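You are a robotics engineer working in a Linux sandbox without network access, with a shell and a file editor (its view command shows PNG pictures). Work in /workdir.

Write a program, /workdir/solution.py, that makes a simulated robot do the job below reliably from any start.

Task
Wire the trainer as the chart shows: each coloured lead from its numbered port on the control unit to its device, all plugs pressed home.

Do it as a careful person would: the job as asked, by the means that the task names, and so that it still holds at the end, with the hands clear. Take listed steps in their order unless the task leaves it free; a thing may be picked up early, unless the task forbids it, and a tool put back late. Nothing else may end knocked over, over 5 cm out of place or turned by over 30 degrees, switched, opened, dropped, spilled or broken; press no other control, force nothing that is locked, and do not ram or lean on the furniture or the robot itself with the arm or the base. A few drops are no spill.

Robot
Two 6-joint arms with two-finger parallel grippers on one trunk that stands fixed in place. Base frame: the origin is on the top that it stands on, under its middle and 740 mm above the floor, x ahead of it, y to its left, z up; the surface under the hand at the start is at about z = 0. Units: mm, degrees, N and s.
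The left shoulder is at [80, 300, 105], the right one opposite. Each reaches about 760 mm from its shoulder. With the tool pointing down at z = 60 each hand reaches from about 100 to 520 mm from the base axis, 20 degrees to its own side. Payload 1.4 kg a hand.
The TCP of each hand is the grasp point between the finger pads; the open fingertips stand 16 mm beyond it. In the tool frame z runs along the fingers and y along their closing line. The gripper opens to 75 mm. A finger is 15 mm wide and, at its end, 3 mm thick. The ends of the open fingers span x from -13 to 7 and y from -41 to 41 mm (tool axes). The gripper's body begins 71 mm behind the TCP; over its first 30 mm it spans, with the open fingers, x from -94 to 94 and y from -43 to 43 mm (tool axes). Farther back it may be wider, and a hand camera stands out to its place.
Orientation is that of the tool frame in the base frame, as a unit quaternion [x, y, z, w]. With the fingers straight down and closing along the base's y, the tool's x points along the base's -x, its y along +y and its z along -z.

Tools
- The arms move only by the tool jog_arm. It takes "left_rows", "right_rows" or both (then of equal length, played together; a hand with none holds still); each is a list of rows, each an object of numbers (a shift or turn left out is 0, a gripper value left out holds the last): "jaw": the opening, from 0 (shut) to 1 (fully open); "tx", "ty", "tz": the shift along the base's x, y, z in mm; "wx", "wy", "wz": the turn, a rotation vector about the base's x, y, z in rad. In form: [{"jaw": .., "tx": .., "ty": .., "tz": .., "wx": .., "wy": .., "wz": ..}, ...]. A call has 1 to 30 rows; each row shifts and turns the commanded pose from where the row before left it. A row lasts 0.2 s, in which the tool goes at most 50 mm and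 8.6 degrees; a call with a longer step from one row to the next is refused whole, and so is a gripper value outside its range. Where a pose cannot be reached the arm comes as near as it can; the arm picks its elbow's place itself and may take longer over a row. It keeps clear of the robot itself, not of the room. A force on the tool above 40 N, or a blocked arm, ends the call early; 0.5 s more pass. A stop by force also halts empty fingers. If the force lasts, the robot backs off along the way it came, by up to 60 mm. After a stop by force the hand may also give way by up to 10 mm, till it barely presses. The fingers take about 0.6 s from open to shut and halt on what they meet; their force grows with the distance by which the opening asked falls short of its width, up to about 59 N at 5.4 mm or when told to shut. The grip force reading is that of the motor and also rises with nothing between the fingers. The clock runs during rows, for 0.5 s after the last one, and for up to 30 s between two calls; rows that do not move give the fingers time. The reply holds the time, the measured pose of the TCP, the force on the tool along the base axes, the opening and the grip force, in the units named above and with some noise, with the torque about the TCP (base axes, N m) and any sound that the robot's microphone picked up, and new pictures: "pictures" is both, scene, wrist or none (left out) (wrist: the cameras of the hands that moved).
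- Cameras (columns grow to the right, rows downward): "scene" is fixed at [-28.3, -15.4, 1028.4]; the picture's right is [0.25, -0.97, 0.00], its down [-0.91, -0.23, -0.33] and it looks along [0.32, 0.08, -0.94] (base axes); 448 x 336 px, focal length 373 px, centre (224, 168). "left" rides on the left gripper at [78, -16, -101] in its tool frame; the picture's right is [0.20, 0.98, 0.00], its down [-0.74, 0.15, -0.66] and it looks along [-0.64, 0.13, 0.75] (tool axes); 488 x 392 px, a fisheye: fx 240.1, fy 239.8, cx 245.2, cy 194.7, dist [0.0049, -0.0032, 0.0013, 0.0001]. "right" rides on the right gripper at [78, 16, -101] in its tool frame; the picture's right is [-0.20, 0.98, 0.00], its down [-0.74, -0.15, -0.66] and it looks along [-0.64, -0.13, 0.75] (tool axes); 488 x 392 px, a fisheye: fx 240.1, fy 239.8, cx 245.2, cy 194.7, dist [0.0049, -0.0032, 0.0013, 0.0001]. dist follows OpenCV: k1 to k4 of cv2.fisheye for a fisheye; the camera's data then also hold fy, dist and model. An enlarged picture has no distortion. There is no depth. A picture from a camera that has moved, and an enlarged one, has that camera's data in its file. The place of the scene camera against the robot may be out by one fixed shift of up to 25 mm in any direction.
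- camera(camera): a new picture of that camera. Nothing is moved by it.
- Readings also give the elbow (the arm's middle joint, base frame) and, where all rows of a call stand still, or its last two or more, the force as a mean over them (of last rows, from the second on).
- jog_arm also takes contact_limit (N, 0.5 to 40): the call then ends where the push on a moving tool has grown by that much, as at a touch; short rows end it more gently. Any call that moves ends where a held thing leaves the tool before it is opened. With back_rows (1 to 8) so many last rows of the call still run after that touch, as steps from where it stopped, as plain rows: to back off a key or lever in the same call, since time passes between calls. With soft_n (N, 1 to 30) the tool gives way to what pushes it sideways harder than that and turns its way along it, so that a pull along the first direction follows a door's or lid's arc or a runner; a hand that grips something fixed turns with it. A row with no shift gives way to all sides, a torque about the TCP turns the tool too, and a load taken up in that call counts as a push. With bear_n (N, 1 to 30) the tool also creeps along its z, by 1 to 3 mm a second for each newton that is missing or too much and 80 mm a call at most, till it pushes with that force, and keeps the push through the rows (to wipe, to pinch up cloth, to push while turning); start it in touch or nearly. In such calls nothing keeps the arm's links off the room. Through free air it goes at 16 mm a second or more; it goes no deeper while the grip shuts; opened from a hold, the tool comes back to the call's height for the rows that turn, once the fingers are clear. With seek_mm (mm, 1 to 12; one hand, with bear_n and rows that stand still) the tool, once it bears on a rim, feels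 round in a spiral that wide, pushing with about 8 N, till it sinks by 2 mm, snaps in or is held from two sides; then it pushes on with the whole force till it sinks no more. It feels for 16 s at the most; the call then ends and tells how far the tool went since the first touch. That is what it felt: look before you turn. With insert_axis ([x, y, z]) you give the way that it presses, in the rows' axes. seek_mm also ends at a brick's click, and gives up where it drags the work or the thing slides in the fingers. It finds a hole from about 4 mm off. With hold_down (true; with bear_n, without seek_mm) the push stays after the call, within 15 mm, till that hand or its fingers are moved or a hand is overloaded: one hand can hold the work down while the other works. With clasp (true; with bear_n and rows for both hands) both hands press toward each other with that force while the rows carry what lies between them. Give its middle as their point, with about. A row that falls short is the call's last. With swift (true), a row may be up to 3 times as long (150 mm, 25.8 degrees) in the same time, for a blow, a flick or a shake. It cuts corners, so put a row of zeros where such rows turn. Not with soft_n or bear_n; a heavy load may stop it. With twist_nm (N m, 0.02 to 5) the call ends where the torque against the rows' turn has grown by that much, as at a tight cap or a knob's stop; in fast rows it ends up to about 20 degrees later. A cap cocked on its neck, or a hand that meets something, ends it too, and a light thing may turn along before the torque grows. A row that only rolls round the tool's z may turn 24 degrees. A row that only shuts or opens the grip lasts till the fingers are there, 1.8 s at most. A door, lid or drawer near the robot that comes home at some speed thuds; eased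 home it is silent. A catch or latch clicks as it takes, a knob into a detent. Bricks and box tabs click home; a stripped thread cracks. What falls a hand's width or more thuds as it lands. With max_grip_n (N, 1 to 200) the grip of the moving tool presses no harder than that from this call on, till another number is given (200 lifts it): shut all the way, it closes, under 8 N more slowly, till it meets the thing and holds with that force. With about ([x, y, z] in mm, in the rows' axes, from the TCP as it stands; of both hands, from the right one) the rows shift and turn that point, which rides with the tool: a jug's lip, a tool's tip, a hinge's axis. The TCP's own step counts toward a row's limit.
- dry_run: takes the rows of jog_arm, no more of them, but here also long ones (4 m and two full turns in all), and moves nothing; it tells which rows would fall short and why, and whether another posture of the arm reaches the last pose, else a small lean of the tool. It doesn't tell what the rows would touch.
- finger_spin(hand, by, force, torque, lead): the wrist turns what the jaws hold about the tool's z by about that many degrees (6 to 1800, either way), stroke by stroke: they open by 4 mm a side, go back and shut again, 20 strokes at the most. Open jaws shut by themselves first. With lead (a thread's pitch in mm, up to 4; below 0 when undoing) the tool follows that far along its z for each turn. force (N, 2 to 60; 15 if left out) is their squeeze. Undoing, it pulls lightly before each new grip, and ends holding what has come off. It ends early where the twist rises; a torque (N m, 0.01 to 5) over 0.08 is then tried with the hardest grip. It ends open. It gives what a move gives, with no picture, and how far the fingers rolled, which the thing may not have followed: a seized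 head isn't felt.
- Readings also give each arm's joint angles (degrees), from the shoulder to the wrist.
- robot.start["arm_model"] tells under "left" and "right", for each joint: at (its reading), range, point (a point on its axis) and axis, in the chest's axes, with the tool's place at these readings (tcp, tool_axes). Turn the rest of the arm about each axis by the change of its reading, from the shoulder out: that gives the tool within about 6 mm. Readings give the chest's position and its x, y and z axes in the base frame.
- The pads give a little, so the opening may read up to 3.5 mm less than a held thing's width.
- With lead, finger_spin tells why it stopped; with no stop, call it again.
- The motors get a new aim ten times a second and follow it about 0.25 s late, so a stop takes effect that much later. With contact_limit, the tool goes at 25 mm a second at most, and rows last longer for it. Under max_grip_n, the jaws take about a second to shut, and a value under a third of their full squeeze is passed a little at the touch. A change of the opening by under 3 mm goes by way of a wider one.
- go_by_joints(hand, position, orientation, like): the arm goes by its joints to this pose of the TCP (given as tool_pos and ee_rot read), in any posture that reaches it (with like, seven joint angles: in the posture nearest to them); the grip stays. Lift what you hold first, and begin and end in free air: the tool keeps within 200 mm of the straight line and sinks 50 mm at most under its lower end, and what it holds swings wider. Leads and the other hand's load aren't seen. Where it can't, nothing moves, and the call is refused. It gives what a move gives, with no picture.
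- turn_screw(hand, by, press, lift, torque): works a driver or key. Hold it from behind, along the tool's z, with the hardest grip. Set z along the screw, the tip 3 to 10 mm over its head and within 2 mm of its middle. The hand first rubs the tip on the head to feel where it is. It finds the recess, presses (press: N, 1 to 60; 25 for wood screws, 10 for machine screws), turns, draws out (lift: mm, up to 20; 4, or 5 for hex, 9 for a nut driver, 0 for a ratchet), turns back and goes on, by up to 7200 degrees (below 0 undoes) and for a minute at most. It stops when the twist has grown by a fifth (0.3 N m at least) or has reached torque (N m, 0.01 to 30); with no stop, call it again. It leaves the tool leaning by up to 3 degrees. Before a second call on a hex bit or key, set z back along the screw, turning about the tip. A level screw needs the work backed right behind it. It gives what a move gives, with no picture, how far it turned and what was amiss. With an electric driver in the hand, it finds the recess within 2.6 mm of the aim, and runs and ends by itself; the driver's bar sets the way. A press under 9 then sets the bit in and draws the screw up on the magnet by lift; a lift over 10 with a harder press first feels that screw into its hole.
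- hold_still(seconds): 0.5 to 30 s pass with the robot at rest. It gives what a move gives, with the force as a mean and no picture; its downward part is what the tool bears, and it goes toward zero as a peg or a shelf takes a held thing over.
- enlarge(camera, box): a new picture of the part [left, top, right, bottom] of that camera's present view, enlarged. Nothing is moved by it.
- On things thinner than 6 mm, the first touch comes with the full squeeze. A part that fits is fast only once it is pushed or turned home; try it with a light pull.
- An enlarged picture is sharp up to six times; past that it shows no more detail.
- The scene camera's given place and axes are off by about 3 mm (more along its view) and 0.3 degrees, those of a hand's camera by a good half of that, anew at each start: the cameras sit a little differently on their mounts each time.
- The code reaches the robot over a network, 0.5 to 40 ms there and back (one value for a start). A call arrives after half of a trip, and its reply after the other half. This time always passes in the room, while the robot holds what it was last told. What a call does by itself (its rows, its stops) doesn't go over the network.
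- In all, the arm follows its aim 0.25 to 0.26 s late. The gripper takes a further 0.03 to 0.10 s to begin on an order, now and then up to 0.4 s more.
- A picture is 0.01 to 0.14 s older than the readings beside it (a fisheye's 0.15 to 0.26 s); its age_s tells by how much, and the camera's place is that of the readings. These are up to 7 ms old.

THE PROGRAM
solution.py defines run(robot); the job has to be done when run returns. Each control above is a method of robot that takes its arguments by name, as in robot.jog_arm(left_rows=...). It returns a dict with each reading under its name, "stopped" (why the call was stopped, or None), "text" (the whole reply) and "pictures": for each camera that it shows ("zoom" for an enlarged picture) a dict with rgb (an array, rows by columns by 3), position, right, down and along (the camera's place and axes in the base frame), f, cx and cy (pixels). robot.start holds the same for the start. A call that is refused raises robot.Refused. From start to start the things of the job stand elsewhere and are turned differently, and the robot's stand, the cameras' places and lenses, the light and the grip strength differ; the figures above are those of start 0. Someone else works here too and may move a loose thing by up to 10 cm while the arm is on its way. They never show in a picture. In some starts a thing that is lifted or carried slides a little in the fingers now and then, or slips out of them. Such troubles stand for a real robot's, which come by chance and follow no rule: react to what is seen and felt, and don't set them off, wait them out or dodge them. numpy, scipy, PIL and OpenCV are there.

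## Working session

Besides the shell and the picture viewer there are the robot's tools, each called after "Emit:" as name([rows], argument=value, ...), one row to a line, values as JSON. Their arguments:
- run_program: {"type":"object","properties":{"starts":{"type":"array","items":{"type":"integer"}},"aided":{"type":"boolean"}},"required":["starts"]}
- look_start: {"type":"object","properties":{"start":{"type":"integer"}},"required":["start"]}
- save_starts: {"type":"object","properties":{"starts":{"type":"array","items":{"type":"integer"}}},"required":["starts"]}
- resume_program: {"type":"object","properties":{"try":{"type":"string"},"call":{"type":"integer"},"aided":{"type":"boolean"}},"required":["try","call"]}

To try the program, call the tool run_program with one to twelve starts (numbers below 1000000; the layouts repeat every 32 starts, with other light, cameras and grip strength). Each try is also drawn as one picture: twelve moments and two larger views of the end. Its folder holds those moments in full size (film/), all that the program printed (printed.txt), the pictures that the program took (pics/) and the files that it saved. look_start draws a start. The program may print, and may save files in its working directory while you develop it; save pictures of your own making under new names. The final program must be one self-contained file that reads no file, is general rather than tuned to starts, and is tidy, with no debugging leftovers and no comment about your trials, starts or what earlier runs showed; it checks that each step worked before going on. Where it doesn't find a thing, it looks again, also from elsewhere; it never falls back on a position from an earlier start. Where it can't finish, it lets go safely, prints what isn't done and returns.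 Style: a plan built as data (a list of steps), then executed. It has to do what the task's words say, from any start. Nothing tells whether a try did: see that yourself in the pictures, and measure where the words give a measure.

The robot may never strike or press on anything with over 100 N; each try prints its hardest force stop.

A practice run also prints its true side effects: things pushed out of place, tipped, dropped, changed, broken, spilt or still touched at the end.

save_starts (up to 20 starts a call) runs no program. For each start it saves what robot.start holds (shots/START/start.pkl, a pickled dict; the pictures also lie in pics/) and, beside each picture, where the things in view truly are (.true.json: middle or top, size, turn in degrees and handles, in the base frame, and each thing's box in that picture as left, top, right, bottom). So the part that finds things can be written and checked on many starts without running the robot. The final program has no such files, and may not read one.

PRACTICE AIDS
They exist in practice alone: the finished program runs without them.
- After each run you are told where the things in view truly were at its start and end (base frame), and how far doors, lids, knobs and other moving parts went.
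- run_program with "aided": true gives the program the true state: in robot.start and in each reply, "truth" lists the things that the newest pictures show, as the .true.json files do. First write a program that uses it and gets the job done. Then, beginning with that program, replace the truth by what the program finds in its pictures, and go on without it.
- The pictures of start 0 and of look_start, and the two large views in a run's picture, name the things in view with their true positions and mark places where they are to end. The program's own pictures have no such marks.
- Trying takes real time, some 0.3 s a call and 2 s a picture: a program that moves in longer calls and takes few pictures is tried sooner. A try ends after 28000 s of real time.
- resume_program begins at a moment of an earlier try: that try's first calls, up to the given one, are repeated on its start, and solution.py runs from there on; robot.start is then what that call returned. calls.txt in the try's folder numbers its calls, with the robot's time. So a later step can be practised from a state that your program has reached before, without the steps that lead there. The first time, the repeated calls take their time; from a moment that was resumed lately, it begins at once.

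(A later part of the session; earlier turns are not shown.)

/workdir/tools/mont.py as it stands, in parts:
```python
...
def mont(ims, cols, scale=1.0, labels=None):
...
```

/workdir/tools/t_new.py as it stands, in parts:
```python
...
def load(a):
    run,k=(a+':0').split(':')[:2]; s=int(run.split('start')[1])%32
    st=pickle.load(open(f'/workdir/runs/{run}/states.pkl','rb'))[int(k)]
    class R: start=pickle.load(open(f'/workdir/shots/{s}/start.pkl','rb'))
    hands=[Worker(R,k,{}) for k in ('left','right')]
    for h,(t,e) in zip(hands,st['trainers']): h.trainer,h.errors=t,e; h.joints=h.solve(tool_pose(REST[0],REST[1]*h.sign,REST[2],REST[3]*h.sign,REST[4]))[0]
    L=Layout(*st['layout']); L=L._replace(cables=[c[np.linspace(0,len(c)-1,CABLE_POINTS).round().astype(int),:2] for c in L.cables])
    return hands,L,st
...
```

Emit:
run_program(starts=[129,130,131,133,134,135,136,137,138,139,140,141])

```text
start 129: the program ran to its end; ended at 1147 s after 984 calls; force stops 0; side effects: none; picture: runs/056_start129/film.png
truly, at the start (base frame, mm): red patch lead middle [211.0, -62.0, 4.0]; red plug middle [306.0, 13.0, 8.0], turned -72.0 degrees; red plug middle [339.0, -56.0, 8.0], turned -69.0 degrees; yellow patch lead middle [231.0, -283.0, 3.0]; yellow plug middle [356.0, -278.0, 8.0], turned -107.0 degrees; yellow plug middle [333.0, -355.0, 8.0], turned -107.0 degrees; blue patch lead middle [224.0, 198.0, 3.0]; blue plug middle [337.0, 250.0, 8.0], turned -84.0 degrees; blue plug middle [345.0, 171.0, 8.0], turned -84.0 degrees; green patch lead middle [285.0, -47.0, 4.0]; green plug middle [410.0, -45.0, 8.0], turned -108.0 degrees; green plug middle [385.0, -121.0, 8.0], turned -109.0 degrees; yellow block middle [405.0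, -565.0, 13.0], turned -69.0 degrees; red block middle [305.0, -575.0, 13.0], turned -99.0 degrees; wiring chart middle [634.0, -44.0, 188.0], turned -90.0 degrees; upper arm link middle [392.0, -727.0, 162.0], turned to 0.0 degrees (shut 0.0, open 90.0)
truly, at the end (base frame, mm): red patch lead middle [329.0, -109.0, 14.0]; red plug middle [430.0, 14.0, 34.0], turned -90.0 degrees; red plug middle [430.0, -230.0, 33.0], turned -90.0 degrees; yellow patch lead middle [332.0, 95.0, 15.0]; yellow plug middle [430.0, 225.0, 34.0], turned -90.0 degrees; yellow plug middle [430.0, -32.0, 34.0], turned -90.0 degrees; blue patch lead middle [331.0, -204.0, 15.0]; blue plug middle [430.0, -78.0, 33.0], turned -90.0 degrees; blue plug middle [430.0, -335.0, 34.0], turned -90.0 degrees; green patch lead middle [329.0, -4.0, 16.0]; green plug middle [430.0, 120.0, 34.0], turned -90.0 degrees; green plug middle [430.0, -124.0, 34.0], turned -90.0 degrees; red block middle [305.0, -575.0, 13.0], turned -99.0 degrees; yellow block middle [405.0, -565.0, 13.0], turned -69.0 degrees; forearm link middle [393.0, -728.0, 267.0], turned to -0.0 degrees (shut 0.0, open 90.0); upper arm link middle [392.0, -727.0, 162.0], turned to 0.0 degrees (shut 0.0, open 90.0)
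truly, parts that move: upper arm link turns from 0 (shut) to 90 (open) degrees: 0 at the start, 0 to 0 on the way, 0 at the end; arm turret turns from -30 (shut) to 90 (open) degrees: -0 at the start, -0 to -0 on the way, -0 at the end; forearm link turns from 0 (shut) to 90 (open) degrees: -0 at the start, -0 to -0 on the way, -0 at the end
The chart shows: red from port 1 to MOTOR, yellow from port 2 to BEAM, blue from port 3 to VALVE, green from port 4 to COLOUR
All leads are wired as the chart shows.

start 130: the program ran to its end; ended at 1223 s after 1088 calls; force stops 0; side effects: none; picture: runs/056_start130/film.png
truly, at the start (base frame, mm): red patch lead middle [275.0, 126.0, 3.0]; red plug middle [397.0, 152.0, 8.0], turned -97.0 degrees; red plug middle [388.0, 73.0, 8.0], turned -97.0 degrees; yellow patch lead middle [299.0, -137.0, 3.0]; yellow plug middle [422.0, -118.0, 8.0], turned -100.0 degrees; yellow plug middle [408.0, -197.0, 8.0], turned -100.0 degrees; blue patch lead middle [335.0, 273.0, 3.0]; blue plug middle [450.0, 319.0, 8.0], turned -87.0 degrees; blue plug middle [455.0, 239.0, 8.0], turned -87.0 degrees; green patch lead middle [320.0, -24.0, 3.0]; green plug middle [437.0, 19.0, 8.0], turned -88.0 degrees; green plug middle [440.0, -61.0, 8.0], turned -88.0 degrees; yellow block middle [455.0, -465.0, 13.0], turned -69.0 degrees; red block middle [355.0, -475.0, 13.0], turned -99.0 degrees; upper arm link middle [442.0, -627.0, 162.0], turned to 0.0 degrees (shut 0.0, open 90.0); arm turret middle [442.0, -627.0, 61.0], turned to -0.0 degrees (shut -30.0, open 90.0)
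truly, at the end (base frame, mm): red patch lead middle [379.0, -5.0, 16.0]; red plug middle [480.0, 114.0, 34.0], turned -90.0 degrees; red plug middle [480.0, -130.0, 34.0], turned -90.0 degrees; yellow patch lead middle [382.0, 195.0, 15.0]; yellow plug middle [480.0, 325.0, 34.0], turned -90.0 degrees; yellow plug middle [480.0, 68.0, 34.0], turned -90.0 degrees; blue patch lead middle [381.0, -105.0, 15.0]; blue plug middle [480.0, 22.0, 34.0], turned -90.0 degrees; blue plug middle [480.0, -235.0, 33.0], turned -90.0 degrees; green patch lead middle [379.0, 100.0, 14.0]; green plug middle [480.0, 220.0, 34.0], turned -90.0 degrees; green plug middle [480.0, -24.0, 33.0], turned -90.0 degrees; red block middle [355.0, -475.0, 13.0], turned -99.0 degrees; upper arm link middle [442.0, -627.0, 162.0], turned to 0.0 degrees (shut 0.0, open 90.0); yellow block middle [455.0, -465.0, 13.0], turned -69.0 degrees; arm turret middle [442.0, -627.0, 61.0], turned to -0.0 degrees (shut -30.0, open 90.0)
truly, parts that move: upper arm link turns from 0 (shut) to 90 (open) degrees: 0 at the start, 0 to 0 on the way, 0 at the end; arm turret turns from -30 (shut) to 90 (open) degrees: -0 at the start, -0 to -0 on the way, -0 at the end; forearm link turns from 0 (shut) to 90 (open) degrees: -0 at the start, -0 to -0 on the way, -0 at the end; suction wrist turns from 0 (shut) to 120 (open) degrees: 0 at the start, 0 to 0 on the way, 0 at the end
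The chart shows: red from port 1 to MOTOR, yellow from port 2 to BEAM, blue from port 3 to VALVE, green from port 4 to COLOUR
All leads are wired as the chart shows.

start 131: the program ran to its end; ended at 1183 s after 1053 calls; force stops 0; side effects: none; picture: runs/056_start131/film.png
truly, at the start (base frame, mm): red patch lead middle [291.0, 166.0, 3.0]; red plug middle [415.0, 177.0, 8.0], turned -104.0 degrees; red plug middle [396.0, 99.0, 8.0], turned -104.0 degrees; yellow patch lead middle [254.0, -187.0, 3.0]; yellow plug middle [378.0, -175.0, 8.0], turned -103.0 degrees; yellow plug middle [359.0, -253.0, 8.0], turned -103.0 degrees; blue patch lead middle [194.0, 353.0, 3.0]; blue plug middle [318.0, 353.0, 8.0], turned -108.0 degrees; blue plug middle [293.0, 277.0, 8.0], turned -108.0 degrees; green patch lead middle [249.0, -30.0, 3.0]; green plug middle [361.0, 24.0, 8.0], turned -83.0 degrees; green plug middle [371.0, -56.0, 8.0], turned -83.0 degrees; yellow block middle [405.0, -465.0, 13.0], turned -69.0 degrees; red block middle [305.0, -475.0, 13.0], turned -99.0 degrees; wiring chart middle [625.0, 39.0, 188.0], turned -90.0 degrees; upper arm link middle [392.0, -627.0, 162.0], turned to 0.0 degrees (shut 0.0, open 90.0)
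truly, at the end (base frame, mm): red patch lead middle [329.0, -6.0, 14.0]; red plug middle [430.0, 114.0, 34.0], turned -90.0 degrees; red plug middle [430.0, -130.0, 34.0], turned -90.0 degrees; yellow patch lead middle [332.0, 195.0, 15.0]; yellow plug middle [430.0, 325.0, 34.0], turned -90.0 degrees; yellow plug middle [430.0, 68.0, 34.0], turned -90.0 degrees; blue patch lead middle [331.0, -105.0, 16.0]; blue plug middle [430.0, 22.0, 34.0], turned -90.0 degrees; blue plug middle [430.0, -235.0, 34.0], turned -90.0 degrees; green patch lead middle [329.0, 100.0, 15.0]; green plug middle [430.0, 220.0, 34.0], turned -90.0 degrees; green plug middle [430.0, -24.0, 34.0], turned -90.0 degrees; red block middle [305.0, -475.0, 13.0], turned -99.0 degrees; upper arm link middle [392.0, -627.0, 162.0], turned to 0.0 degrees (shut 0.0, open 90.0); yellow block middle [405.0, -465.0, 13.0], turned -69.0 degrees; arm turret middle [392.0, -627.0, 61.0], turned to -0.0 degrees (shut -30.0, open 90.0)
truly, parts that move: upper arm link turns from 0 (shut) to 90 (open) degrees: 0 at the start, 0 to 0 on the way, 0 at the end; arm turret turns from -30 (shut) to 90 (open) degrees: -0 at the start, -0 to -0 on the way, -0 at the end; forearm link turns from 0 (shut) to 90 (open) degrees: -0 at the start, -0 to -0 on the way, -0 at the end; suction wrist turns from 0 (shut) to 120 (open) degrees: 0 at the start, 0 to 0 on the way, 0 at the end
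The chart shows: red from port 1 to MOTOR, yellow from port 2 to BEAM, blue from port 3 to VALVE, green from port 4 to COLOUR
All leads are wired as the chart shows.

start 133: the program ran to its end; ended at 1683 s after 1453 calls; force stops 0; side effects: none; picture: runs/056_start133/film.png
truly, at the start (base frame, mm): red patch lead middle [268.0, 11.0, 3.0]; red plug middle [392.0, 27.0, 8.0], turned -100.0 degrees; red plug middle [376.0, -51.0, 8.0], turned -103.0 degrees; yellow patch lead middle [274.0, -290.0, 4.0]; yellow plug middle [388.0, -334.0, 8.0], turned -127.0 degrees; yellow plug middle [338.0, -397.0, 8.0], turned -131.0 degrees; blue patch lead middle [225.0, 94.0, 4.0]; blue plug middle [347.0, 153.0, 8.0], turned -73.0 degrees; blue plug middle [336.0, 68.0, 8.0], turned -76.0 degrees; green patch lead middle [306.0, -223.0, 4.0]; green plug middle [404.0, -149.0, 8.0], turned -71.0 degrees; green plug middle [433.0, -224.0, 8.0], turned -73.0 degrees; wiring chart middle [680.0, -82.0, 188.0], turned -88.0 degrees; yellow block middle [455.0, -615.0, 13.0], turned -69.0 degrees; red block middle [355.0, -625.0, 13.0], turned -99.0 degrees
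truly, at the end (base frame, mm): red patch lead middle [379.0, -156.0, 16.0]; red plug middle [480.0, -36.0, 34.0], turned -90.0 degrees; red plug middle [480.0, -280.0, 34.0], turned -90.0 degrees; yellow patch lead middle [381.0, 48.0, 17.0]; yellow plug middle [480.0, 175.0, 34.0], turned -90.0 degrees; yellow plug middle [480.0, -82.0, 34.0], turned 47.0 degrees; blue patch lead middle [382.0, -255.0, 14.0]; blue plug middle [480.0, -128.0, 34.0], turned -90.0 degrees; blue plug middle [480.0, -385.0, 34.0], turned -90.0 degrees; green patch lead middle [378.0, -51.0, 17.0]; green plug middle [480.0, 70.0, 34.0], turned -90.0 degrees; green plug middle [480.0, -174.0, 34.0], turned -90.0 degrees; red block middle [355.0, -625.0, 13.0], turned -99.0 degrees; yellow block middle [455.0, -615.0, 13.0], turned -69.0 degrees; forearm link middle [443.0, -778.0, 267.0], turned to -0.0 degrees (shut 0.0, open 90.0); upper arm link middle [442.0, -777.0, 162.0], turned to 0.0 degrees (shut 0.0, open 90.0)
truly, parts that move: forearm link turns from 0 (shut) to 90 (open) degrees: -0 at the start, -0 to -0 on the way, -0 at the end; suction wrist turns from 0 (shut) to 120 (open) degrees: 0 at the start, 0 to 0 on the way, 0 at the end; arm turret turns from -30 (shut) to 90 (open) degrees: -0 at the start, -0 to -0 on the way, -0 at the end; upper arm link turns from 0 (shut) to 90 (open) degrees: 0 at the start, 0 to 0 on the way, 0 at the end
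The chart shows: red from port 1 to MOTOR, yellow from port 2 to BEAM, blue from port 3 to VALVE, green from port 4 to COLOUR
Trying anew: the fingers shut on 0.0 mm, which is not the lead alone.
Trying anew: the fingers shut on 0.0 mm, which is not the lead alone.
All leads are wired as the chart shows.

start 134: the program ran to its end; ended at 1059 s after 914 calls; force stops 0; side effects: none; picture: runs/056_start134/film.png
truly, at the start (base frame, mm): red patch lead middle [318.0, 120.0, 3.0]; red plug middle [427.0, 169.0, 8.0], turned -78.0 degrees; red plug middle [443.0, 91.0, 8.0], turned -78.0 degrees; yellow patch lead middle [245.0, -191.0, 3.0]; yellow plug middle [355.0, -132.0, 8.0], turned -80.0 degrees; yellow plug middle [368.0, -210.0, 8.0], turned -80.0 degrees; blue patch lead middle [242.0, 334.0, 3.0]; blue plug middle [349.0, 399.0, 8.0], turned -77.0 degrees; blue plug middle [366.0, 321.0, 8.0], turned -77.0 degrees; green patch lead middle [253.0, 36.0, 3.0]; green plug middle [371.0, 74.0, 8.0], turned -91.0 degrees; green plug middle [370.0, -6.0, 8.0], turned -91.0 degrees; yellow block middle [455.0, -415.0, 13.0], turned -69.0 degrees; red block middle [355.0, -425.0, 13.0], turned -99.0 degrees; upper arm link middle [442.0, -577.0, 162.0], turned to 0.0 degrees (shut 0.0, open 90.0); arm turret middle [442.0, -577.0, 61.0], turned to -0.0 degrees (shut -30.0, open 90.0)
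truly, at the end (base frame, mm): red patch lead middle [379.0, 48.0, 15.0]; red plug middle [480.0, 164.0, 34.0], turned -90.0 degrees; red plug middle [480.0, -80.0, 34.0], turned -90.0 degrees; yellow patch lead middle [382.0, 245.0, 15.0]; yellow plug middle [480.0, 375.0, 34.0], turned -90.0 degrees; yellow plug middle [480.0, 118.0, 34.0], turned -90.0 degrees; blue patch lead middle [381.0, -54.0, 16.0]; blue plug middle [480.0, 72.0, 34.0], turned -90.0 degrees; blue plug middle [480.0, -185.0, 34.0], turned -90.0 degrees; green patch lead middle [379.0, 149.0, 15.0]; green plug middle [480.0, 270.0, 34.0], turned -90.0 degrees; green plug middle [480.0, 26.0, 34.0], turned -90.0 degrees; forearm link middle [443.0, -578.0, 267.0], turned to -0.0 degrees (shut 0.0, open 90.0); red block middle [355.0, -425.0, 13.0], turned -99.0 degrees; upper arm link middle [442.0, -577.0, 162.0], turned to 0.0 degrees (shut 0.0, open 90.0); arm turret middle [442.0, -577.0, 61.0], turned to -0.0 degrees (shut -30.0, open 90.0)
truly, parts that move: upper arm link turns from 0 (shut) to 90 (open) degrees: 0 at the start, 0 to 0 on the way, 0 at the end; arm turret turns from -30 (shut) to 90 (open) degrees: -0 at the start, -0 to -0 on the way, -0 at the end; forearm link turns from 0 (shut) to 90 (open) degrees: -0 at the start, -0 to -0 on the way, -0 at the end; suction wrist turns from 0 (shut) to 120 (open) degrees: 0 at the start, 0 to 0 on the way, 0 at the end
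The chart shows: red from port 1 to MOTOR, yellow from port 2 to BEAM, blue from port 3 to VALVE, green from port 4 to COLOUR
All leads are wired as the chart shows.

start 135: the program ran to its end; ended at 1191 s after 1024 calls; force stops 0; side effects: none; picture: runs/056_start135/film.png
truly, at the start (base frame, mm): red patch lead middle [294.0, 116.0, 3.0]; red plug middle [409.0, 166.0, 8.0], turned -85.0 degrees; red plug middle [415.0, 86.0, 8.0], turned -85.0 degrees; yellow patch lead middle [231.0, -223.0, 3.0]; yellow plug middle [351.0, -191.0, 8.0], turned -94.0 degrees; yellow plug middle [346.0, -270.0, 8.0], turned -94.0 degrees; blue patch lead middle [212.0, 192.0, 3.0]; blue plug middle [303.0, 278.0, 8.0], turned -65.0 degrees; blue plug middle [336.0, 205.0, 8.0], turned -65.0 degrees; green patch lead middle [279.0, -74.0, 3.0]; green plug middle [392.0, -20.0, 8.0], turned -83.0 degrees; green plug middle [402.0, -99.0, 8.0], turned -83.0 degrees; yellow block middle [405.0, -515.0, 13.0], turned -69.0 degrees; red block middle [305.0, -525.0, 13.0], turned -99.0 degrees; wiring chart middle [638.0, -7.0, 188.0], turned -90.0 degrees; upper arm link middle [392.0, -677.0, 162.0], turned to 0.0 degrees (shut 0.0, open 90.0)
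truly, at the end (base frame, mm): red patch lead middle [329.0, -58.0, 15.0]; red plug middle [430.0, 64.0, 34.0], turned -90.0 degrees; red plug middle [430.0, -180.0, 34.0], turned -90.0 degrees; yellow patch lead middle [332.0, 145.0, 16.0]; yellow plug middle [430.0, 275.0, 34.0], turned -90.0 degrees; yellow plug middle [430.0, 18.0, 34.0], turned -90.0 degrees; blue patch lead middle [332.0, -155.0, 16.0]; blue plug middle [430.0, -28.0, 34.0], turned -90.0 degrees; blue plug middle [430.0, -285.0, 34.0], turned -90.0 degrees; green patch lead middle [329.0, 50.0, 14.0]; green plug middle [430.0, 170.0, 34.0], turned -90.0 degrees; green plug middle [430.0, -74.0, 34.0], turned -90.0 degrees; red block middle [305.0, -525.0, 13.0], turned -99.0 degrees; forearm link middle [393.0, -678.0, 267.0], turned to -0.0 degrees (shut 0.0, open 90.0); yellow block middle [405.0, -515.0, 13.0], turned -69.0 degrees; upper arm link middle [392.0, -677.0, 162.0], turned to 0.0 degrees (shut 0.0, open 90.0)
truly, parts that move: upper arm link turns from 0 (shut) to 90 (open) degrees: 0 at the start, 0 to 0 on the way, 0 at the end; arm turret turns from -30 (shut) to 90 (open) degrees: -0 at the start, -0 to -0 on the way, -0 at the end; forearm link turns from 0 (shut) to 90 (open) degrees: -0 at the start, -0 to -0 on the way, -0 at the end; suction wrist turns from 0 (shut) to 120 (open) degrees: 0 at the start, 0 to 0 on the way, 0 at the end
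The chart shows: red from port 1 to MOTOR, yellow from port 2 to BEAM, blue from port 3 to VALVE, green from port 4 to COLOUR
All leads are wired as the chart shows.

start 136: the program ran to its end; ended at 1206 s after 1073 calls; force stops 0; side effects: none; picture: runs/056_start136/film.png
truly, at the start (base frame, mm): red patch lead middle [277.0, -70.0, 3.0]; red plug middle [397.0, -37.0, 8.0], turned -93.0 degrees; red plug middle [392.0, -117.0, 8.0], turned -93.0 degrees; yellow patch lead middle [270.0, -391.0, 3.0]; yellow plug middle [386.0, -345.0, 8.0], turned -87.0 degrees; yellow plug middle [390.0, -425.0, 8.0], turned -87.0 degrees; blue patch lead middle [279.0, 75.0, 3.0]; blue plug middle [372.0, 158.0, 8.0], turned -67.0 degrees; blue plug middle [403.0, 84.0, 8.0], turned -67.0 degrees; green patch lead middle [278.0, -213.0, 3.0]; green plug middle [400.0, -190.0, 8.0], turned -98.0 degrees; green plug middle [389.0, -270.0, 8.0], turned -98.0 degrees; wiring chart middle [630.0, -141.0, 188.0], turned -88.0 degrees; yellow block middle [405.0, -615.0, 13.0], turned -69.0 degrees; red block middle [305.0, -625.0, 13.0], turned -99.0 degrees
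truly, at the end (base frame, mm): red patch lead middle [328.0, -158.0, 16.0]; red plug middle [430.0, -36.0, 34.0], turned -90.0 degrees; red plug middle [429.0, -280.0, 33.0], turned -90.0 degrees; yellow patch lead middle [332.0, 45.0, 14.0]; yellow plug middle [430.0, 175.0, 34.0], turned -90.0 degrees; yellow plug middle [430.0, -82.0, 34.0], turned -90.0 degrees; blue patch lead middle [331.0, -255.0, 15.0]; blue plug middle [430.0, -128.0, 34.0], turned -90.0 degrees; blue plug middle [430.0, -385.0, 34.0], turned -90.0 degrees; green patch lead middle [329.0, -54.0, 14.0]; green plug middle [430.0, 70.0, 34.0], turned -90.0 degrees; green plug middle [430.0, -174.0, 34.0], turned -90.0 degrees; red block middle [305.0, -625.0, 13.0], turned -99.0 degrees; yellow block middle [405.0, -615.0, 13.0], turned -69.0 degrees; forearm link middle [393.0, -778.0, 267.0], turned to -0.0 degrees (shut 0.0, open 90.0); suction wrist middle [391.0, -775.0, 338.0], turned to 0.0 degrees (shut 0.0, open 120.0)
truly, parts that move: upper arm link turns from 0 (shut) to 90 (open) degrees: 0 at the start, 0 to 0 on the way, 0 at the end; arm turret turns from -30 (shut) to 90 (open) degrees: -0 at the start, -0 to -0 on the way, -0 at the end; forearm link turns from 0 (shut) to 90 (open) degrees: -0 at the start, -0 to -0 on the way, -0 at the end; suction wrist turns from 0 (shut) to 120 (open) degrees: 0 at the start, 0 to 0 on the way, 0 at the end
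The chart shows: red from port 1 to MOTOR, yellow from port 2 to BEAM, blue from port 3 to VALVE, green from port 4 to COLOUR
All leads are wired as the chart shows.

start 137: the program ran to its end; ended at 1245 s after 1096 calls; force stops 0; side effects: none; picture: runs/056_start137/film.png
truly, at the start (base frame, mm): red patch lead middle [249.0, 110.0, 3.0]; red plug middle [361.0, 165.0, 8.0], turned -82.0 degrees; red plug middle [372.0, 85.0, 8.0], turned -82.0 degrees; yellow patch lead middle [152.0, 4.0, 3.0]; yellow plug middle [276.0, -1.0, 8.0], turned -111.0 degrees; yellow plug middle [247.0, -75.0, 8.0], turned -111.0 degrees; blue patch lead middle [209.0, 376.0, 3.0]; blue plug middle [333.0, 363.0, 8.0], turned -115.0 degrees; blue plug middle [300.0, 290.0, 8.0], turned -115.0 degrees; green patch lead middle [270.0, -44.0, 9.0]; green plug middle [383.0, -1.0, 8.0], turned -87.0 degrees; green plug middle [388.0, -80.0, 8.0], turned -86.0 degrees; yellow block middle [405.0, -415.0, 13.0], turned -69.0 degrees; red block middle [305.0, -425.0, 13.0], turned -99.0 degrees; wiring chart middle [628.0, 129.0, 188.0], turned -91.0 degrees; upper arm link middle [392.0, -577.0, 162.0], turned to 0.0 degrees (shut 0.0, open 90.0)
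truly, at the end (base frame, mm): red patch lead middle [329.0, 44.0, 14.0]; red plug middle [430.0, 164.0, 34.0], turned -90.0 degrees; red plug middle [430.0, -80.0, 34.0], turned -90.0 degrees; yellow patch lead middle [332.0, 245.0, 15.0]; yellow plug middle [430.0, 375.0, 34.0], turned -90.0 degrees; yellow plug middle [430.0, 118.0, 34.0], turned -90.0 degrees; blue patch lead middle [332.0, -55.0, 15.0]; blue plug middle [430.0, 72.0, 34.0], turned -90.0 degrees; blue plug middle [430.0, -185.0, 34.0], turned -90.0 degrees; green patch lead middle [328.0, 146.0, 17.0]; green plug middle [430.0, 270.0, 34.0], turned -90.0 degrees; green plug middle [430.0, 26.0, 34.0], turned -90.0 degrees; forearm link middle [393.0, -578.0, 267.0], turned to -0.0 degrees (shut 0.0, open 90.0); upper arm link middle [392.0, -577.0, 162.0], turned to 0.0 degrees (shut 0.0, open 90.0); red block middle [305.0, -425.0, 13.0], turned -99.0 degrees; arm turret middle [392.0, -577.0, 61.0], turned to -0.0 degrees (shut -30.0, open 90.0)
truly, parts that move: upper arm link turns from 0 (shut) to 90 (open) degrees: 0 at the start, 0 to 0 on the way, 0 at the end; arm turret turns from -30 (shut) to 90 (open) degrees: -0 at the start, -0 to -0 on the way, -0 at the end; forearm link turns from 0 (shut) to 90 (open) degrees: -0 at the start, -0 to -0 on the way, -0 at the end; suction wrist turns from 0 (shut) to 120 (open) degrees: 0 at the start, 0 to 0 on the way, 0 at the end
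The chart shows: red from port 1 to MOTOR, yellow from port 2 to BEAM, blue from port 3 to VALVE, green from port 4 to COLOUR
All leads are wired as the chart shows.

start 138: the program ran to its end; ended at 1174 s after 1019 calls; force stops 0; side effects: none; picture: runs/056_start138/film.png
truly, at the start (base frame, mm): red patch lead middle [187.0, 39.0, 3.0]; red plug middle [316.0, 83.0, 8.0], turned -77.0 degrees; red plug middle [290.0, 14.0, 8.0], turned -78.0 degrees; yellow patch lead middle [288.0, -165.0, 3.0]; yellow plug middle [412.0, -183.0, 8.0], turned -117.0 degrees; yellow plug middle [376.0, -254.0, 8.0], turned -117.0 degrees; blue patch lead middle [204.0, 258.0, 3.0]; blue plug middle [327.0, 236.0, 8.0], turned -119.0 degrees; blue plug middle [289.0, 166.0, 8.0], turned -119.0 degrees; green patch lead middle [221.0, -64.0, 3.0]; green plug middle [341.0, -38.0, 8.0], turned -92.0 degrees; green plug middle [337.0, -105.0, 8.0], turned -93.0 degrees; yellow block middle [405.0, -515.0, 13.0], turned -69.0 degrees; red block middle [305.0, -525.0, 13.0], turned -99.0 degrees; wiring chart middle [626.0, -12.0, 188.0], turned -91.0 degrees; upper arm link middle [392.0, -677.0, 162.0], turned to 0.0 degrees (shut 0.0, open 90.0)
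truly, at the end (base frame, mm): red patch lead middle [329.0, -57.0, 14.0]; red plug middle [430.0, 64.0, 34.0], turned -90.0 degrees; red plug middle [430.0, -180.0, 34.0], turned -90.0 degrees; yellow patch lead middle [332.0, 145.0, 16.0]; yellow plug middle [430.0, 275.0, 34.0], turned -90.0 degrees; yellow plug middle [430.0, 18.0, 34.0], turned -90.0 degrees; blue patch lead middle [331.0, -155.0, 15.0]; blue plug middle [430.0, -28.0, 34.0], turned -90.0 degrees; blue plug middle [430.0, -285.0, 34.0], turned -90.0 degrees; green patch lead middle [329.0, 50.0, 14.0]; green plug middle [430.0, 170.0, 34.0], turned -90.0 degrees; green plug middle [430.0, -74.0, 34.0], turned -90.0 degrees; red block middle [305.0, -525.0, 13.0], turned -99.0 degrees; forearm link middle [393.0, -678.0, 267.0], turned to -0.0 degrees (shut 0.0, open 90.0); yellow block middle [405.0, -515.0, 13.0], turned -69.0 degrees; upper arm link middle [392.0, -677.0, 162.0], turned to 0.0 degrees (shut 0.0, open 90.0)
truly, parts that move: upper arm link turns from 0 (shut) to 90 (open) degrees: 0 at the start, 0 to 0 on the way, 0 at the end; arm turret turns from -30 (shut) to 90 (open) degrees: -0 at the start, -0 to -0 on the way, -0 at the end; forearm link turns from 0 (shut) to 90 (open) degrees: -0 at the start, -0 to -0 on the way, -0 at the end; suction wrist turns from 0 (shut) to 120 (open) degrees: 0 at the start, 0 to 0 on the way, 0 at the end
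The chart shows: red from port 1 to MOTOR, yellow from port 2 to BEAM, blue from port 3 to VALVE, green from port 4 to COLOUR
All leads are wired as the chart shows.

start 139: the program ran to its end; ended at 1344 s after 1205 calls; force stops 0; side effects: none; picture: runs/056_start139/film.png
truly, at the start (base frame, mm): red patch lead middle [280.0, 29.0, 3.0]; red plug middle [388.0, 92.0, 8.0], turned -78.0 degrees; red plug middle [404.0, 13.0, 8.0], turned -78.0 degrees; yellow patch lead middle [268.0, -273.0, 3.0]; yellow plug middle [389.0, -244.0, 8.0], turned -95.0 degrees; yellow plug middle [382.0, -324.0, 8.0], turned -95.0 degrees; blue patch lead middle [250.0, 261.0, 3.0]; blue plug middle [373.0, 240.0, 8.0], turned -118.0 degrees; blue plug middle [335.0, 169.0, 8.0], turned -118.0 degrees; green patch lead middle [256.0, -71.0, 3.0]; green plug middle [379.0, -50.0, 8.0], turned -99.0 degrees; green plug middle [366.0, -129.0, 8.0], turned -99.0 degrees; yellow block middle [405.0, -515.0, 13.0], turned -69.0 degrees; red block middle [305.0, -525.0, 13.0], turned -99.0 degrees; wiring chart middle [631.0, 11.0, 188.0], turned -90.0 degrees; upper arm link middle [392.0, -677.0, 162.0], turned to 0.0 degrees (shut 0.0, open 90.0)
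truly, at the end (base frame, mm): red patch lead middle [329.0, -56.0, 14.0]; red plug middle [430.0, 64.0, 34.0], turned -90.0 degrees; red plug middle [430.0, -180.0, 34.0], turned -90.0 degrees; yellow patch lead middle [332.0, 145.0, 15.0]; yellow plug middle [430.0, 275.0, 34.0], turned -90.0 degrees; yellow plug middle [430.0, 18.0, 34.0], turned -90.0 degrees; blue patch lead middle [332.0, -154.0, 16.0]; blue plug middle [430.0, -28.0, 34.0], turned -90.0 degrees; blue plug middle [430.0, -285.0, 34.0], turned -90.0 degrees; green patch lead middle [328.0, 46.0, 16.0]; green plug middle [430.0, 170.0, 34.0], turned -90.0 degrees; green plug middle [430.0, -74.0, 34.0], turned -90.0 degrees; red block middle [305.0, -525.0, 13.0], turned -99.0 degrees; forearm link middle [393.0, -678.0, 267.0], turned to -0.0 degrees (shut 0.0, open 90.0); yellow block middle [405.0, -515.0, 13.0], turned -69.0 degrees; upper arm link middle [392.0, -677.0, 162.0], turned to 0.0 degrees (shut 0.0, open 90.0)
truly, parts that move: upper arm link turns from 0 (shut) to 90 (open) degrees: 0 at the start, 0 to 0 on the way, 0 at the end; arm turret turns from -30 (shut) to 90 (open) degrees: -0 at the start, -0 to -0 on the way, -0 at the end; forearm link turns from 0 (shut) to 90 (open) degrees: -0 at the start, -0 to -0 on the way, -0 at the end; suction wrist turns from 0 (shut) to 120 (open) degrees: 0 at the start, 0 to 0 on the way, 0 at the end
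The chart shows: red from port 1 to MOTOR, yellow from port 2 to BEAM, blue from port 3 to VALVE, green from port 4 to COLOUR
All leads are wired as the chart shows.

start 140: the program ran to its end; ended at 1168 s after 1038 calls; force stops 0; side effects: none; picture: runs/056_start140/film.png
truly, at the start (base frame, mm): red patch lead middle [193.0, 0.0, 3.0]; red plug middle [295.0, 70.0, 8.0], turned -74.0 degrees; red plug middle [317.0, -7.0, 8.0], turned -74.0 degrees; yellow patch lead middle [192.0, -211.0, 4.0]; yellow plug middle [317.0, -190.0, 8.0], turned -98.0 degrees; yellow plug middle [300.0, -268.0, 8.0], turned -100.0 degrees; blue patch lead middle [190.0, 273.0, 3.0]; blue plug middle [312.0, 301.0, 8.0], turned -96.0 degrees; blue plug middle [304.0, 222.0, 8.0], turned -96.0 degrees; green patch lead middle [246.0, -161.0, 3.0]; green plug middle [330.0, -70.0, 8.0], turned -61.0 degrees; green plug middle [370.0, -139.0, 8.0], turned -63.0 degrees; yellow block middle [405.0, -515.0, 13.0], turned -69.0 degrees; red block middle [305.0, -525.0, 13.0], turned -99.0 degrees; wiring chart middle [637.0, -40.0, 188.0], turned -90.0 degrees; upper arm link middle [392.0, -677.0, 162.0], turned to 0.0 degrees (shut 0.0, open 90.0)
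truly, at the end (base frame, mm): red patch lead middle [329.0, -56.0, 15.0]; red plug middle [430.0, 64.0, 34.0], turned -90.0 degrees; red plug middle [430.0, -180.0, 33.0], turned -90.0 degrees; yellow patch lead middle [332.0, 145.0, 14.0]; yellow plug middle [430.0, 275.0, 34.0], turned -90.0 degrees; yellow plug middle [430.0, 18.0, 34.0], turned -90.0 degrees; blue patch lead middle [331.0, -155.0, 16.0]; blue plug middle [430.0, -28.0, 34.0], turned -90.0 degrees; blue plug middle [430.0, -285.0, 34.0], turned -90.0 degrees; green patch lead middle [329.0, 47.0, 15.0]; green plug middle [430.0, 170.0, 34.0], turned -90.0 degrees; green plug middle [430.0, -74.0, 34.0], turned -90.0 degrees; red block middle [305.0, -525.0, 13.0], turned -99.0 degrees; forearm link middle [393.0, -678.0, 267.0], turned to -0.0 degrees (shut 0.0, open 90.0); yellow block middle [405.0, -515.0, 13.0], turned -69.0 degrees; upper arm link middle [392.0, -677.0, 162.0], turned to 0.0 degrees (shut 0.0, open 90.0)
truly, parts that move: upper arm link turns from 0 (shut) to 90 (open) degrees: 0 at the start, 0 to 0 on the way, 0 at the end; arm turret turns from -30 (shut) to 90 (open) degrees: -0 at the start, -0 to -0 on the way, -0 at the end; forearm link turns from 0 (shut) to 90 (open) degrees: -0 at the start, -0 to -0 on the way, -0 at the end; suction wrist turns from 0 (shut) to 120 (open) degrees: 0 at the start, 0 to 0 on the way, 0 at the end
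The chart shows: red from port 1 to MOTOR, yellow from port 2 to BEAM, blue from port 3 to VALVE, green from port 4 to COLOUR
All leads are wired as the chart shows.

start 141: the program ran to its end; ended at 1132 s after 997 calls; force stops 0; side effects: none; picture: runs/056_start141/film.png
truly, at the start (base frame, mm): red patch lead middle [273.0, 140.0, 3.0]; red plug middle [401.0, 135.0, 8.0], turned -116.0 degrees; red plug middle [366.0, 63.0, 8.0], turned -116.0 degrees; yellow patch lead middle [198.0, -261.0, 3.0]; yellow plug middle [288.0, -175.0, 8.0], turned -65.0 degrees; yellow plug middle [322.0, -248.0, 8.0], turned -65.0 degrees; blue patch lead middle [232.0, 261.0, 3.0]; blue plug middle [356.0, 244.0, 8.0], turned -117.0 degrees; blue plug middle [320.0, 172.0, 8.0], turned -117.0 degrees; green patch lead middle [199.0, -41.0, 3.0]; green plug middle [312.0, 12.0, 8.0], turned -83.0 degrees; green plug middle [321.0, -67.0, 8.0], turned -83.0 degrees; yellow block middle [405.0, -515.0, 13.0], turned -69.0 degrees; red block middle [305.0, -525.0, 13.0], turned -99.0 degrees; wiring chart middle [630.0, -27.0, 188.0], turned -91.0 degrees; upper arm link middle [392.0, -677.0, 162.0], turned to 0.0 degrees (shut 0.0, open 90.0)
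truly, at the end (base frame, mm): red patch lead middle [330.0, -61.0, 14.0]; red plug middle [430.0, 64.0, 34.0], turned -90.0 degrees; red plug middle [430.0, -180.0, 34.0], turned -90.0 degrees; yellow patch lead middle [332.0, 145.0, 16.0]; yellow plug middle [430.0, 275.0, 34.0], turned -90.0 degrees; yellow plug middle [430.0, 18.0, 34.0], turned -90.0 degrees; blue patch lead middle [331.0, -154.0, 16.0]; blue plug middle [430.0, -28.0, 34.0], turned -90.0 degrees; blue plug middle [430.0, -285.0, 34.0], turned -90.0 degrees; green patch lead middle [329.0, 46.0, 15.0]; green plug middle [430.0, 170.0, 34.0], turned -90.0 degrees; green plug middle [430.0, -74.0, 34.0], turned -90.0 degrees; red block middle [305.0, -525.0, 13.0], turned -99.0 degrees; forearm link middle [393.0, -678.0, 267.0], turned to -0.0 degrees (shut 0.0, open 90.0); yellow block middle [405.0, -515.0, 13.0], turned -69.0 degrees; upper arm link middle [392.0, -677.0, 162.0], turned to 0.0 degrees (shut 0.0, open 90.0)
truly, parts that move: upper arm link turns from 0 (shut) to 90 (open) degrees: 0 at the start, 0 to 0 on the way, 0 at the end; arm turret turns from -30 (shut) to 90 (open) degrees: -0 at the start, -0 to -0 on the way, -0 at the end; forearm link turns from 0 (shut) to 90 (open) degrees: -0 at the start, -0 to -0 on the way, -0 at the end
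The chart shows: red from port 1 to MOTOR, yellow from port 2 to BEAM, blue from port 3 to VALVE, green from port 4 to COLOUR
All leads are wired as the chart shows.
```

```bash
cd /workdir && cp solution.py solution_056_final.py.bak; ls runs/056_start133; sed -n '20,26p' runs/056_start133/calls.txt | cut -c1-220; for s in runs/056_start*; do echo -n "$s thud:$(grep -ci thud $s/calls.txt) pop:$(grep -ci pop $s/calls.txt) snap:$(grep -ci snap $s/calls.txt) stop:$(grep -ci 'stopped' $s/calls.txt); "; done; echo; grep -n "jaw" runs/056_start133/calls.txt | head -5 | cut -c1-200
```

```text
calls.txt
film
film.png
pics
printed.txt
solution.py
20 34.0 s jog_arm
21 36.2 s jog_arm
22 38.3 s jog_arm
23 39.0 s jog_arm
24 39.1 s enlarge
25 41.7 s jog_arm
26 43.9 s jog_arm
runs/056_start129 thud:0 pop:0 snap:0 stop:0; runs/056_start130 thud:0 pop:0 snap:0 stop:0; runs/056_start131 thud:0 pop:0 snap:0 stop:0; runs/056_start133 thud:0 pop:0 snap:0 stop:0; runs/056_start134 thud:0 pop:0 snap:0 stop:0; runs/056_start135 thud:0 pop:0 snap:0 stop:0; runs/056_start136 thud:0 pop:0 snap:0 stop:0; runs/056_start137 thud:0 pop:0 snap:0 stop:0; runs/056_start138 thud:0 pop:0 snap:0 stop:0; runs/056_start139 thud:0 pop:0 snap:0 stop:0; runs/056_start140 thud:0 pop:0 snap:0 stop:0; runs/056_start141 thud:0 pop:0 snap:0 stop:0; 
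```

View /workdir/runs/056_start133/film.png

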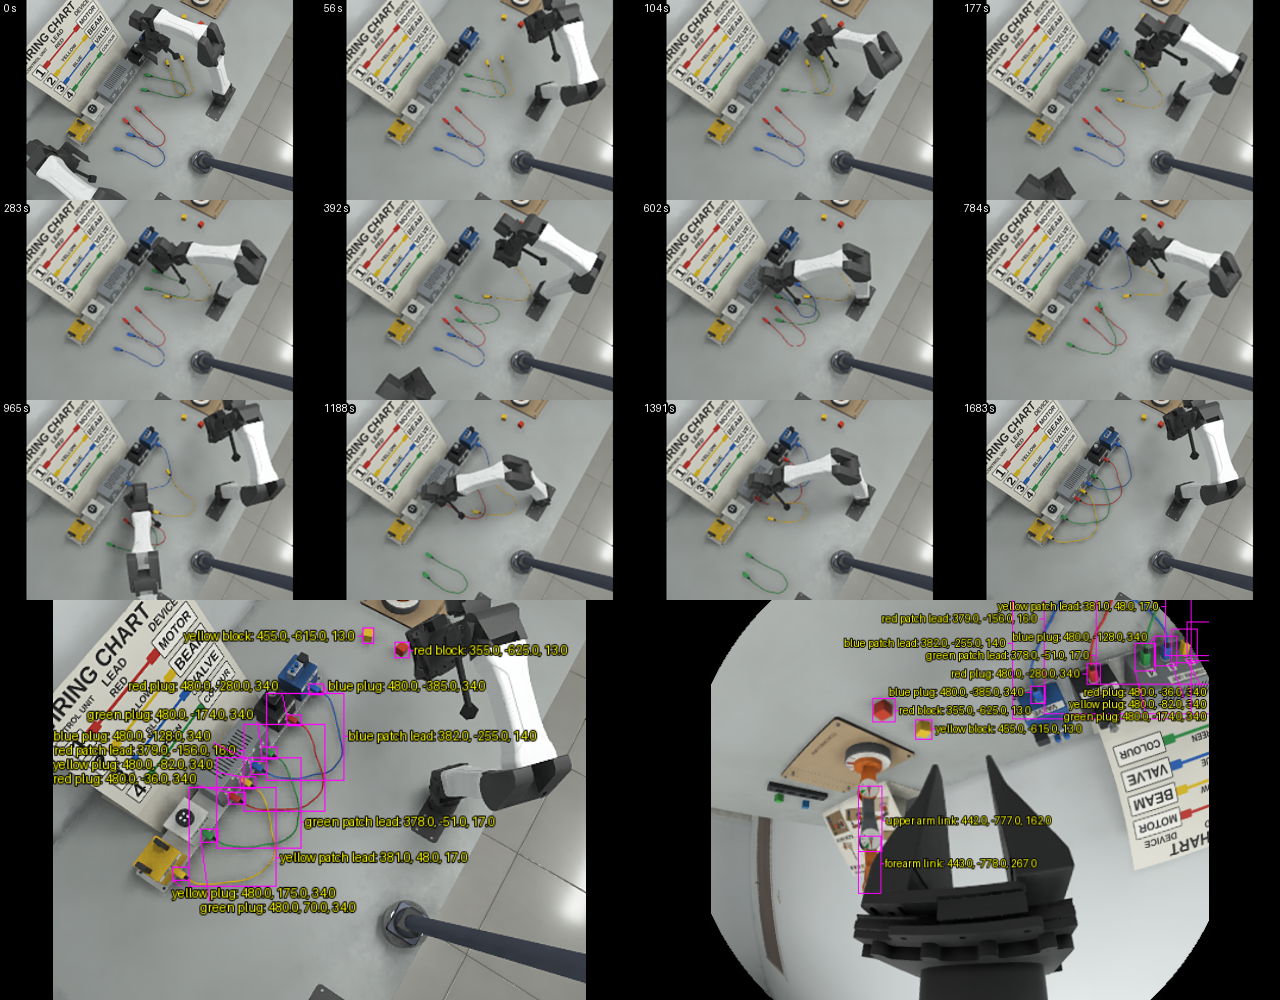

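```bash
cd /workdir && python3 - <<'E'
import glob,json,sys,cv2,numpy as np
sys.path.insert(0,'tools'); from mont import mont
fs=sorted(glob.glob('runs/056_start133/pics/*.json'),key=lambda f:int(f.split('/')[-1].split('_')[0]))
P=[(int(f.split('/')[-1].split('_')[0]),f.split('_')[-1][:-5],json.load(open(f)),f[:-5]+'.png') for f in fs if 'true' not in f]
W=[i for i,p in enumerate(P) if p[1] in('left','right')]
def pos(p): return np.array(p[2].get('position') or p[2].get('camera',{}).get('position'))
z=[pos(P[i])[2] for i in W]
out=[]
for k in range(2,len(W)-1):
    if z[k]<185 and z[k+1]>215 and z[k-1]>215:
        i=W[k]; print(P[i][0],P[i][1],pos(P[i]).round(),'next',P[W[k+1]][0]); out+=[P[i][3],P[W[k+1]-1][3]]
if out: cv2.imwrite('view/a.png',mont([cv2.imread(f) for f in out[:8]],4,0.7,[f.split('/')[-1] for f in out[:8]]))
else: print(np.round(z))
E
```

```text
760 left [254. -12. 104.] next 775
794 right [271.  12. 101.] next 809
```

View /workdir/view/a.png

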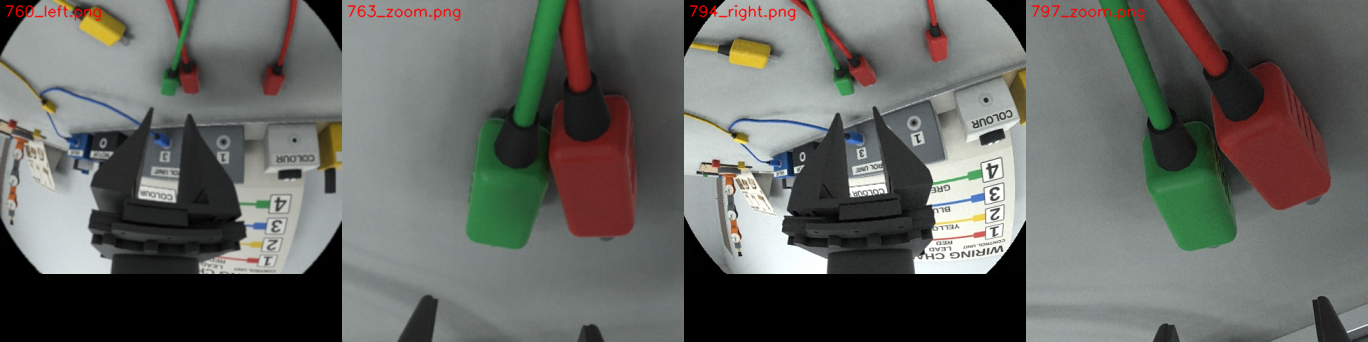

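```bash
cd /workdir && cmp solution.py runs/056_start133/solution.py && echo same
```

```text
same
```

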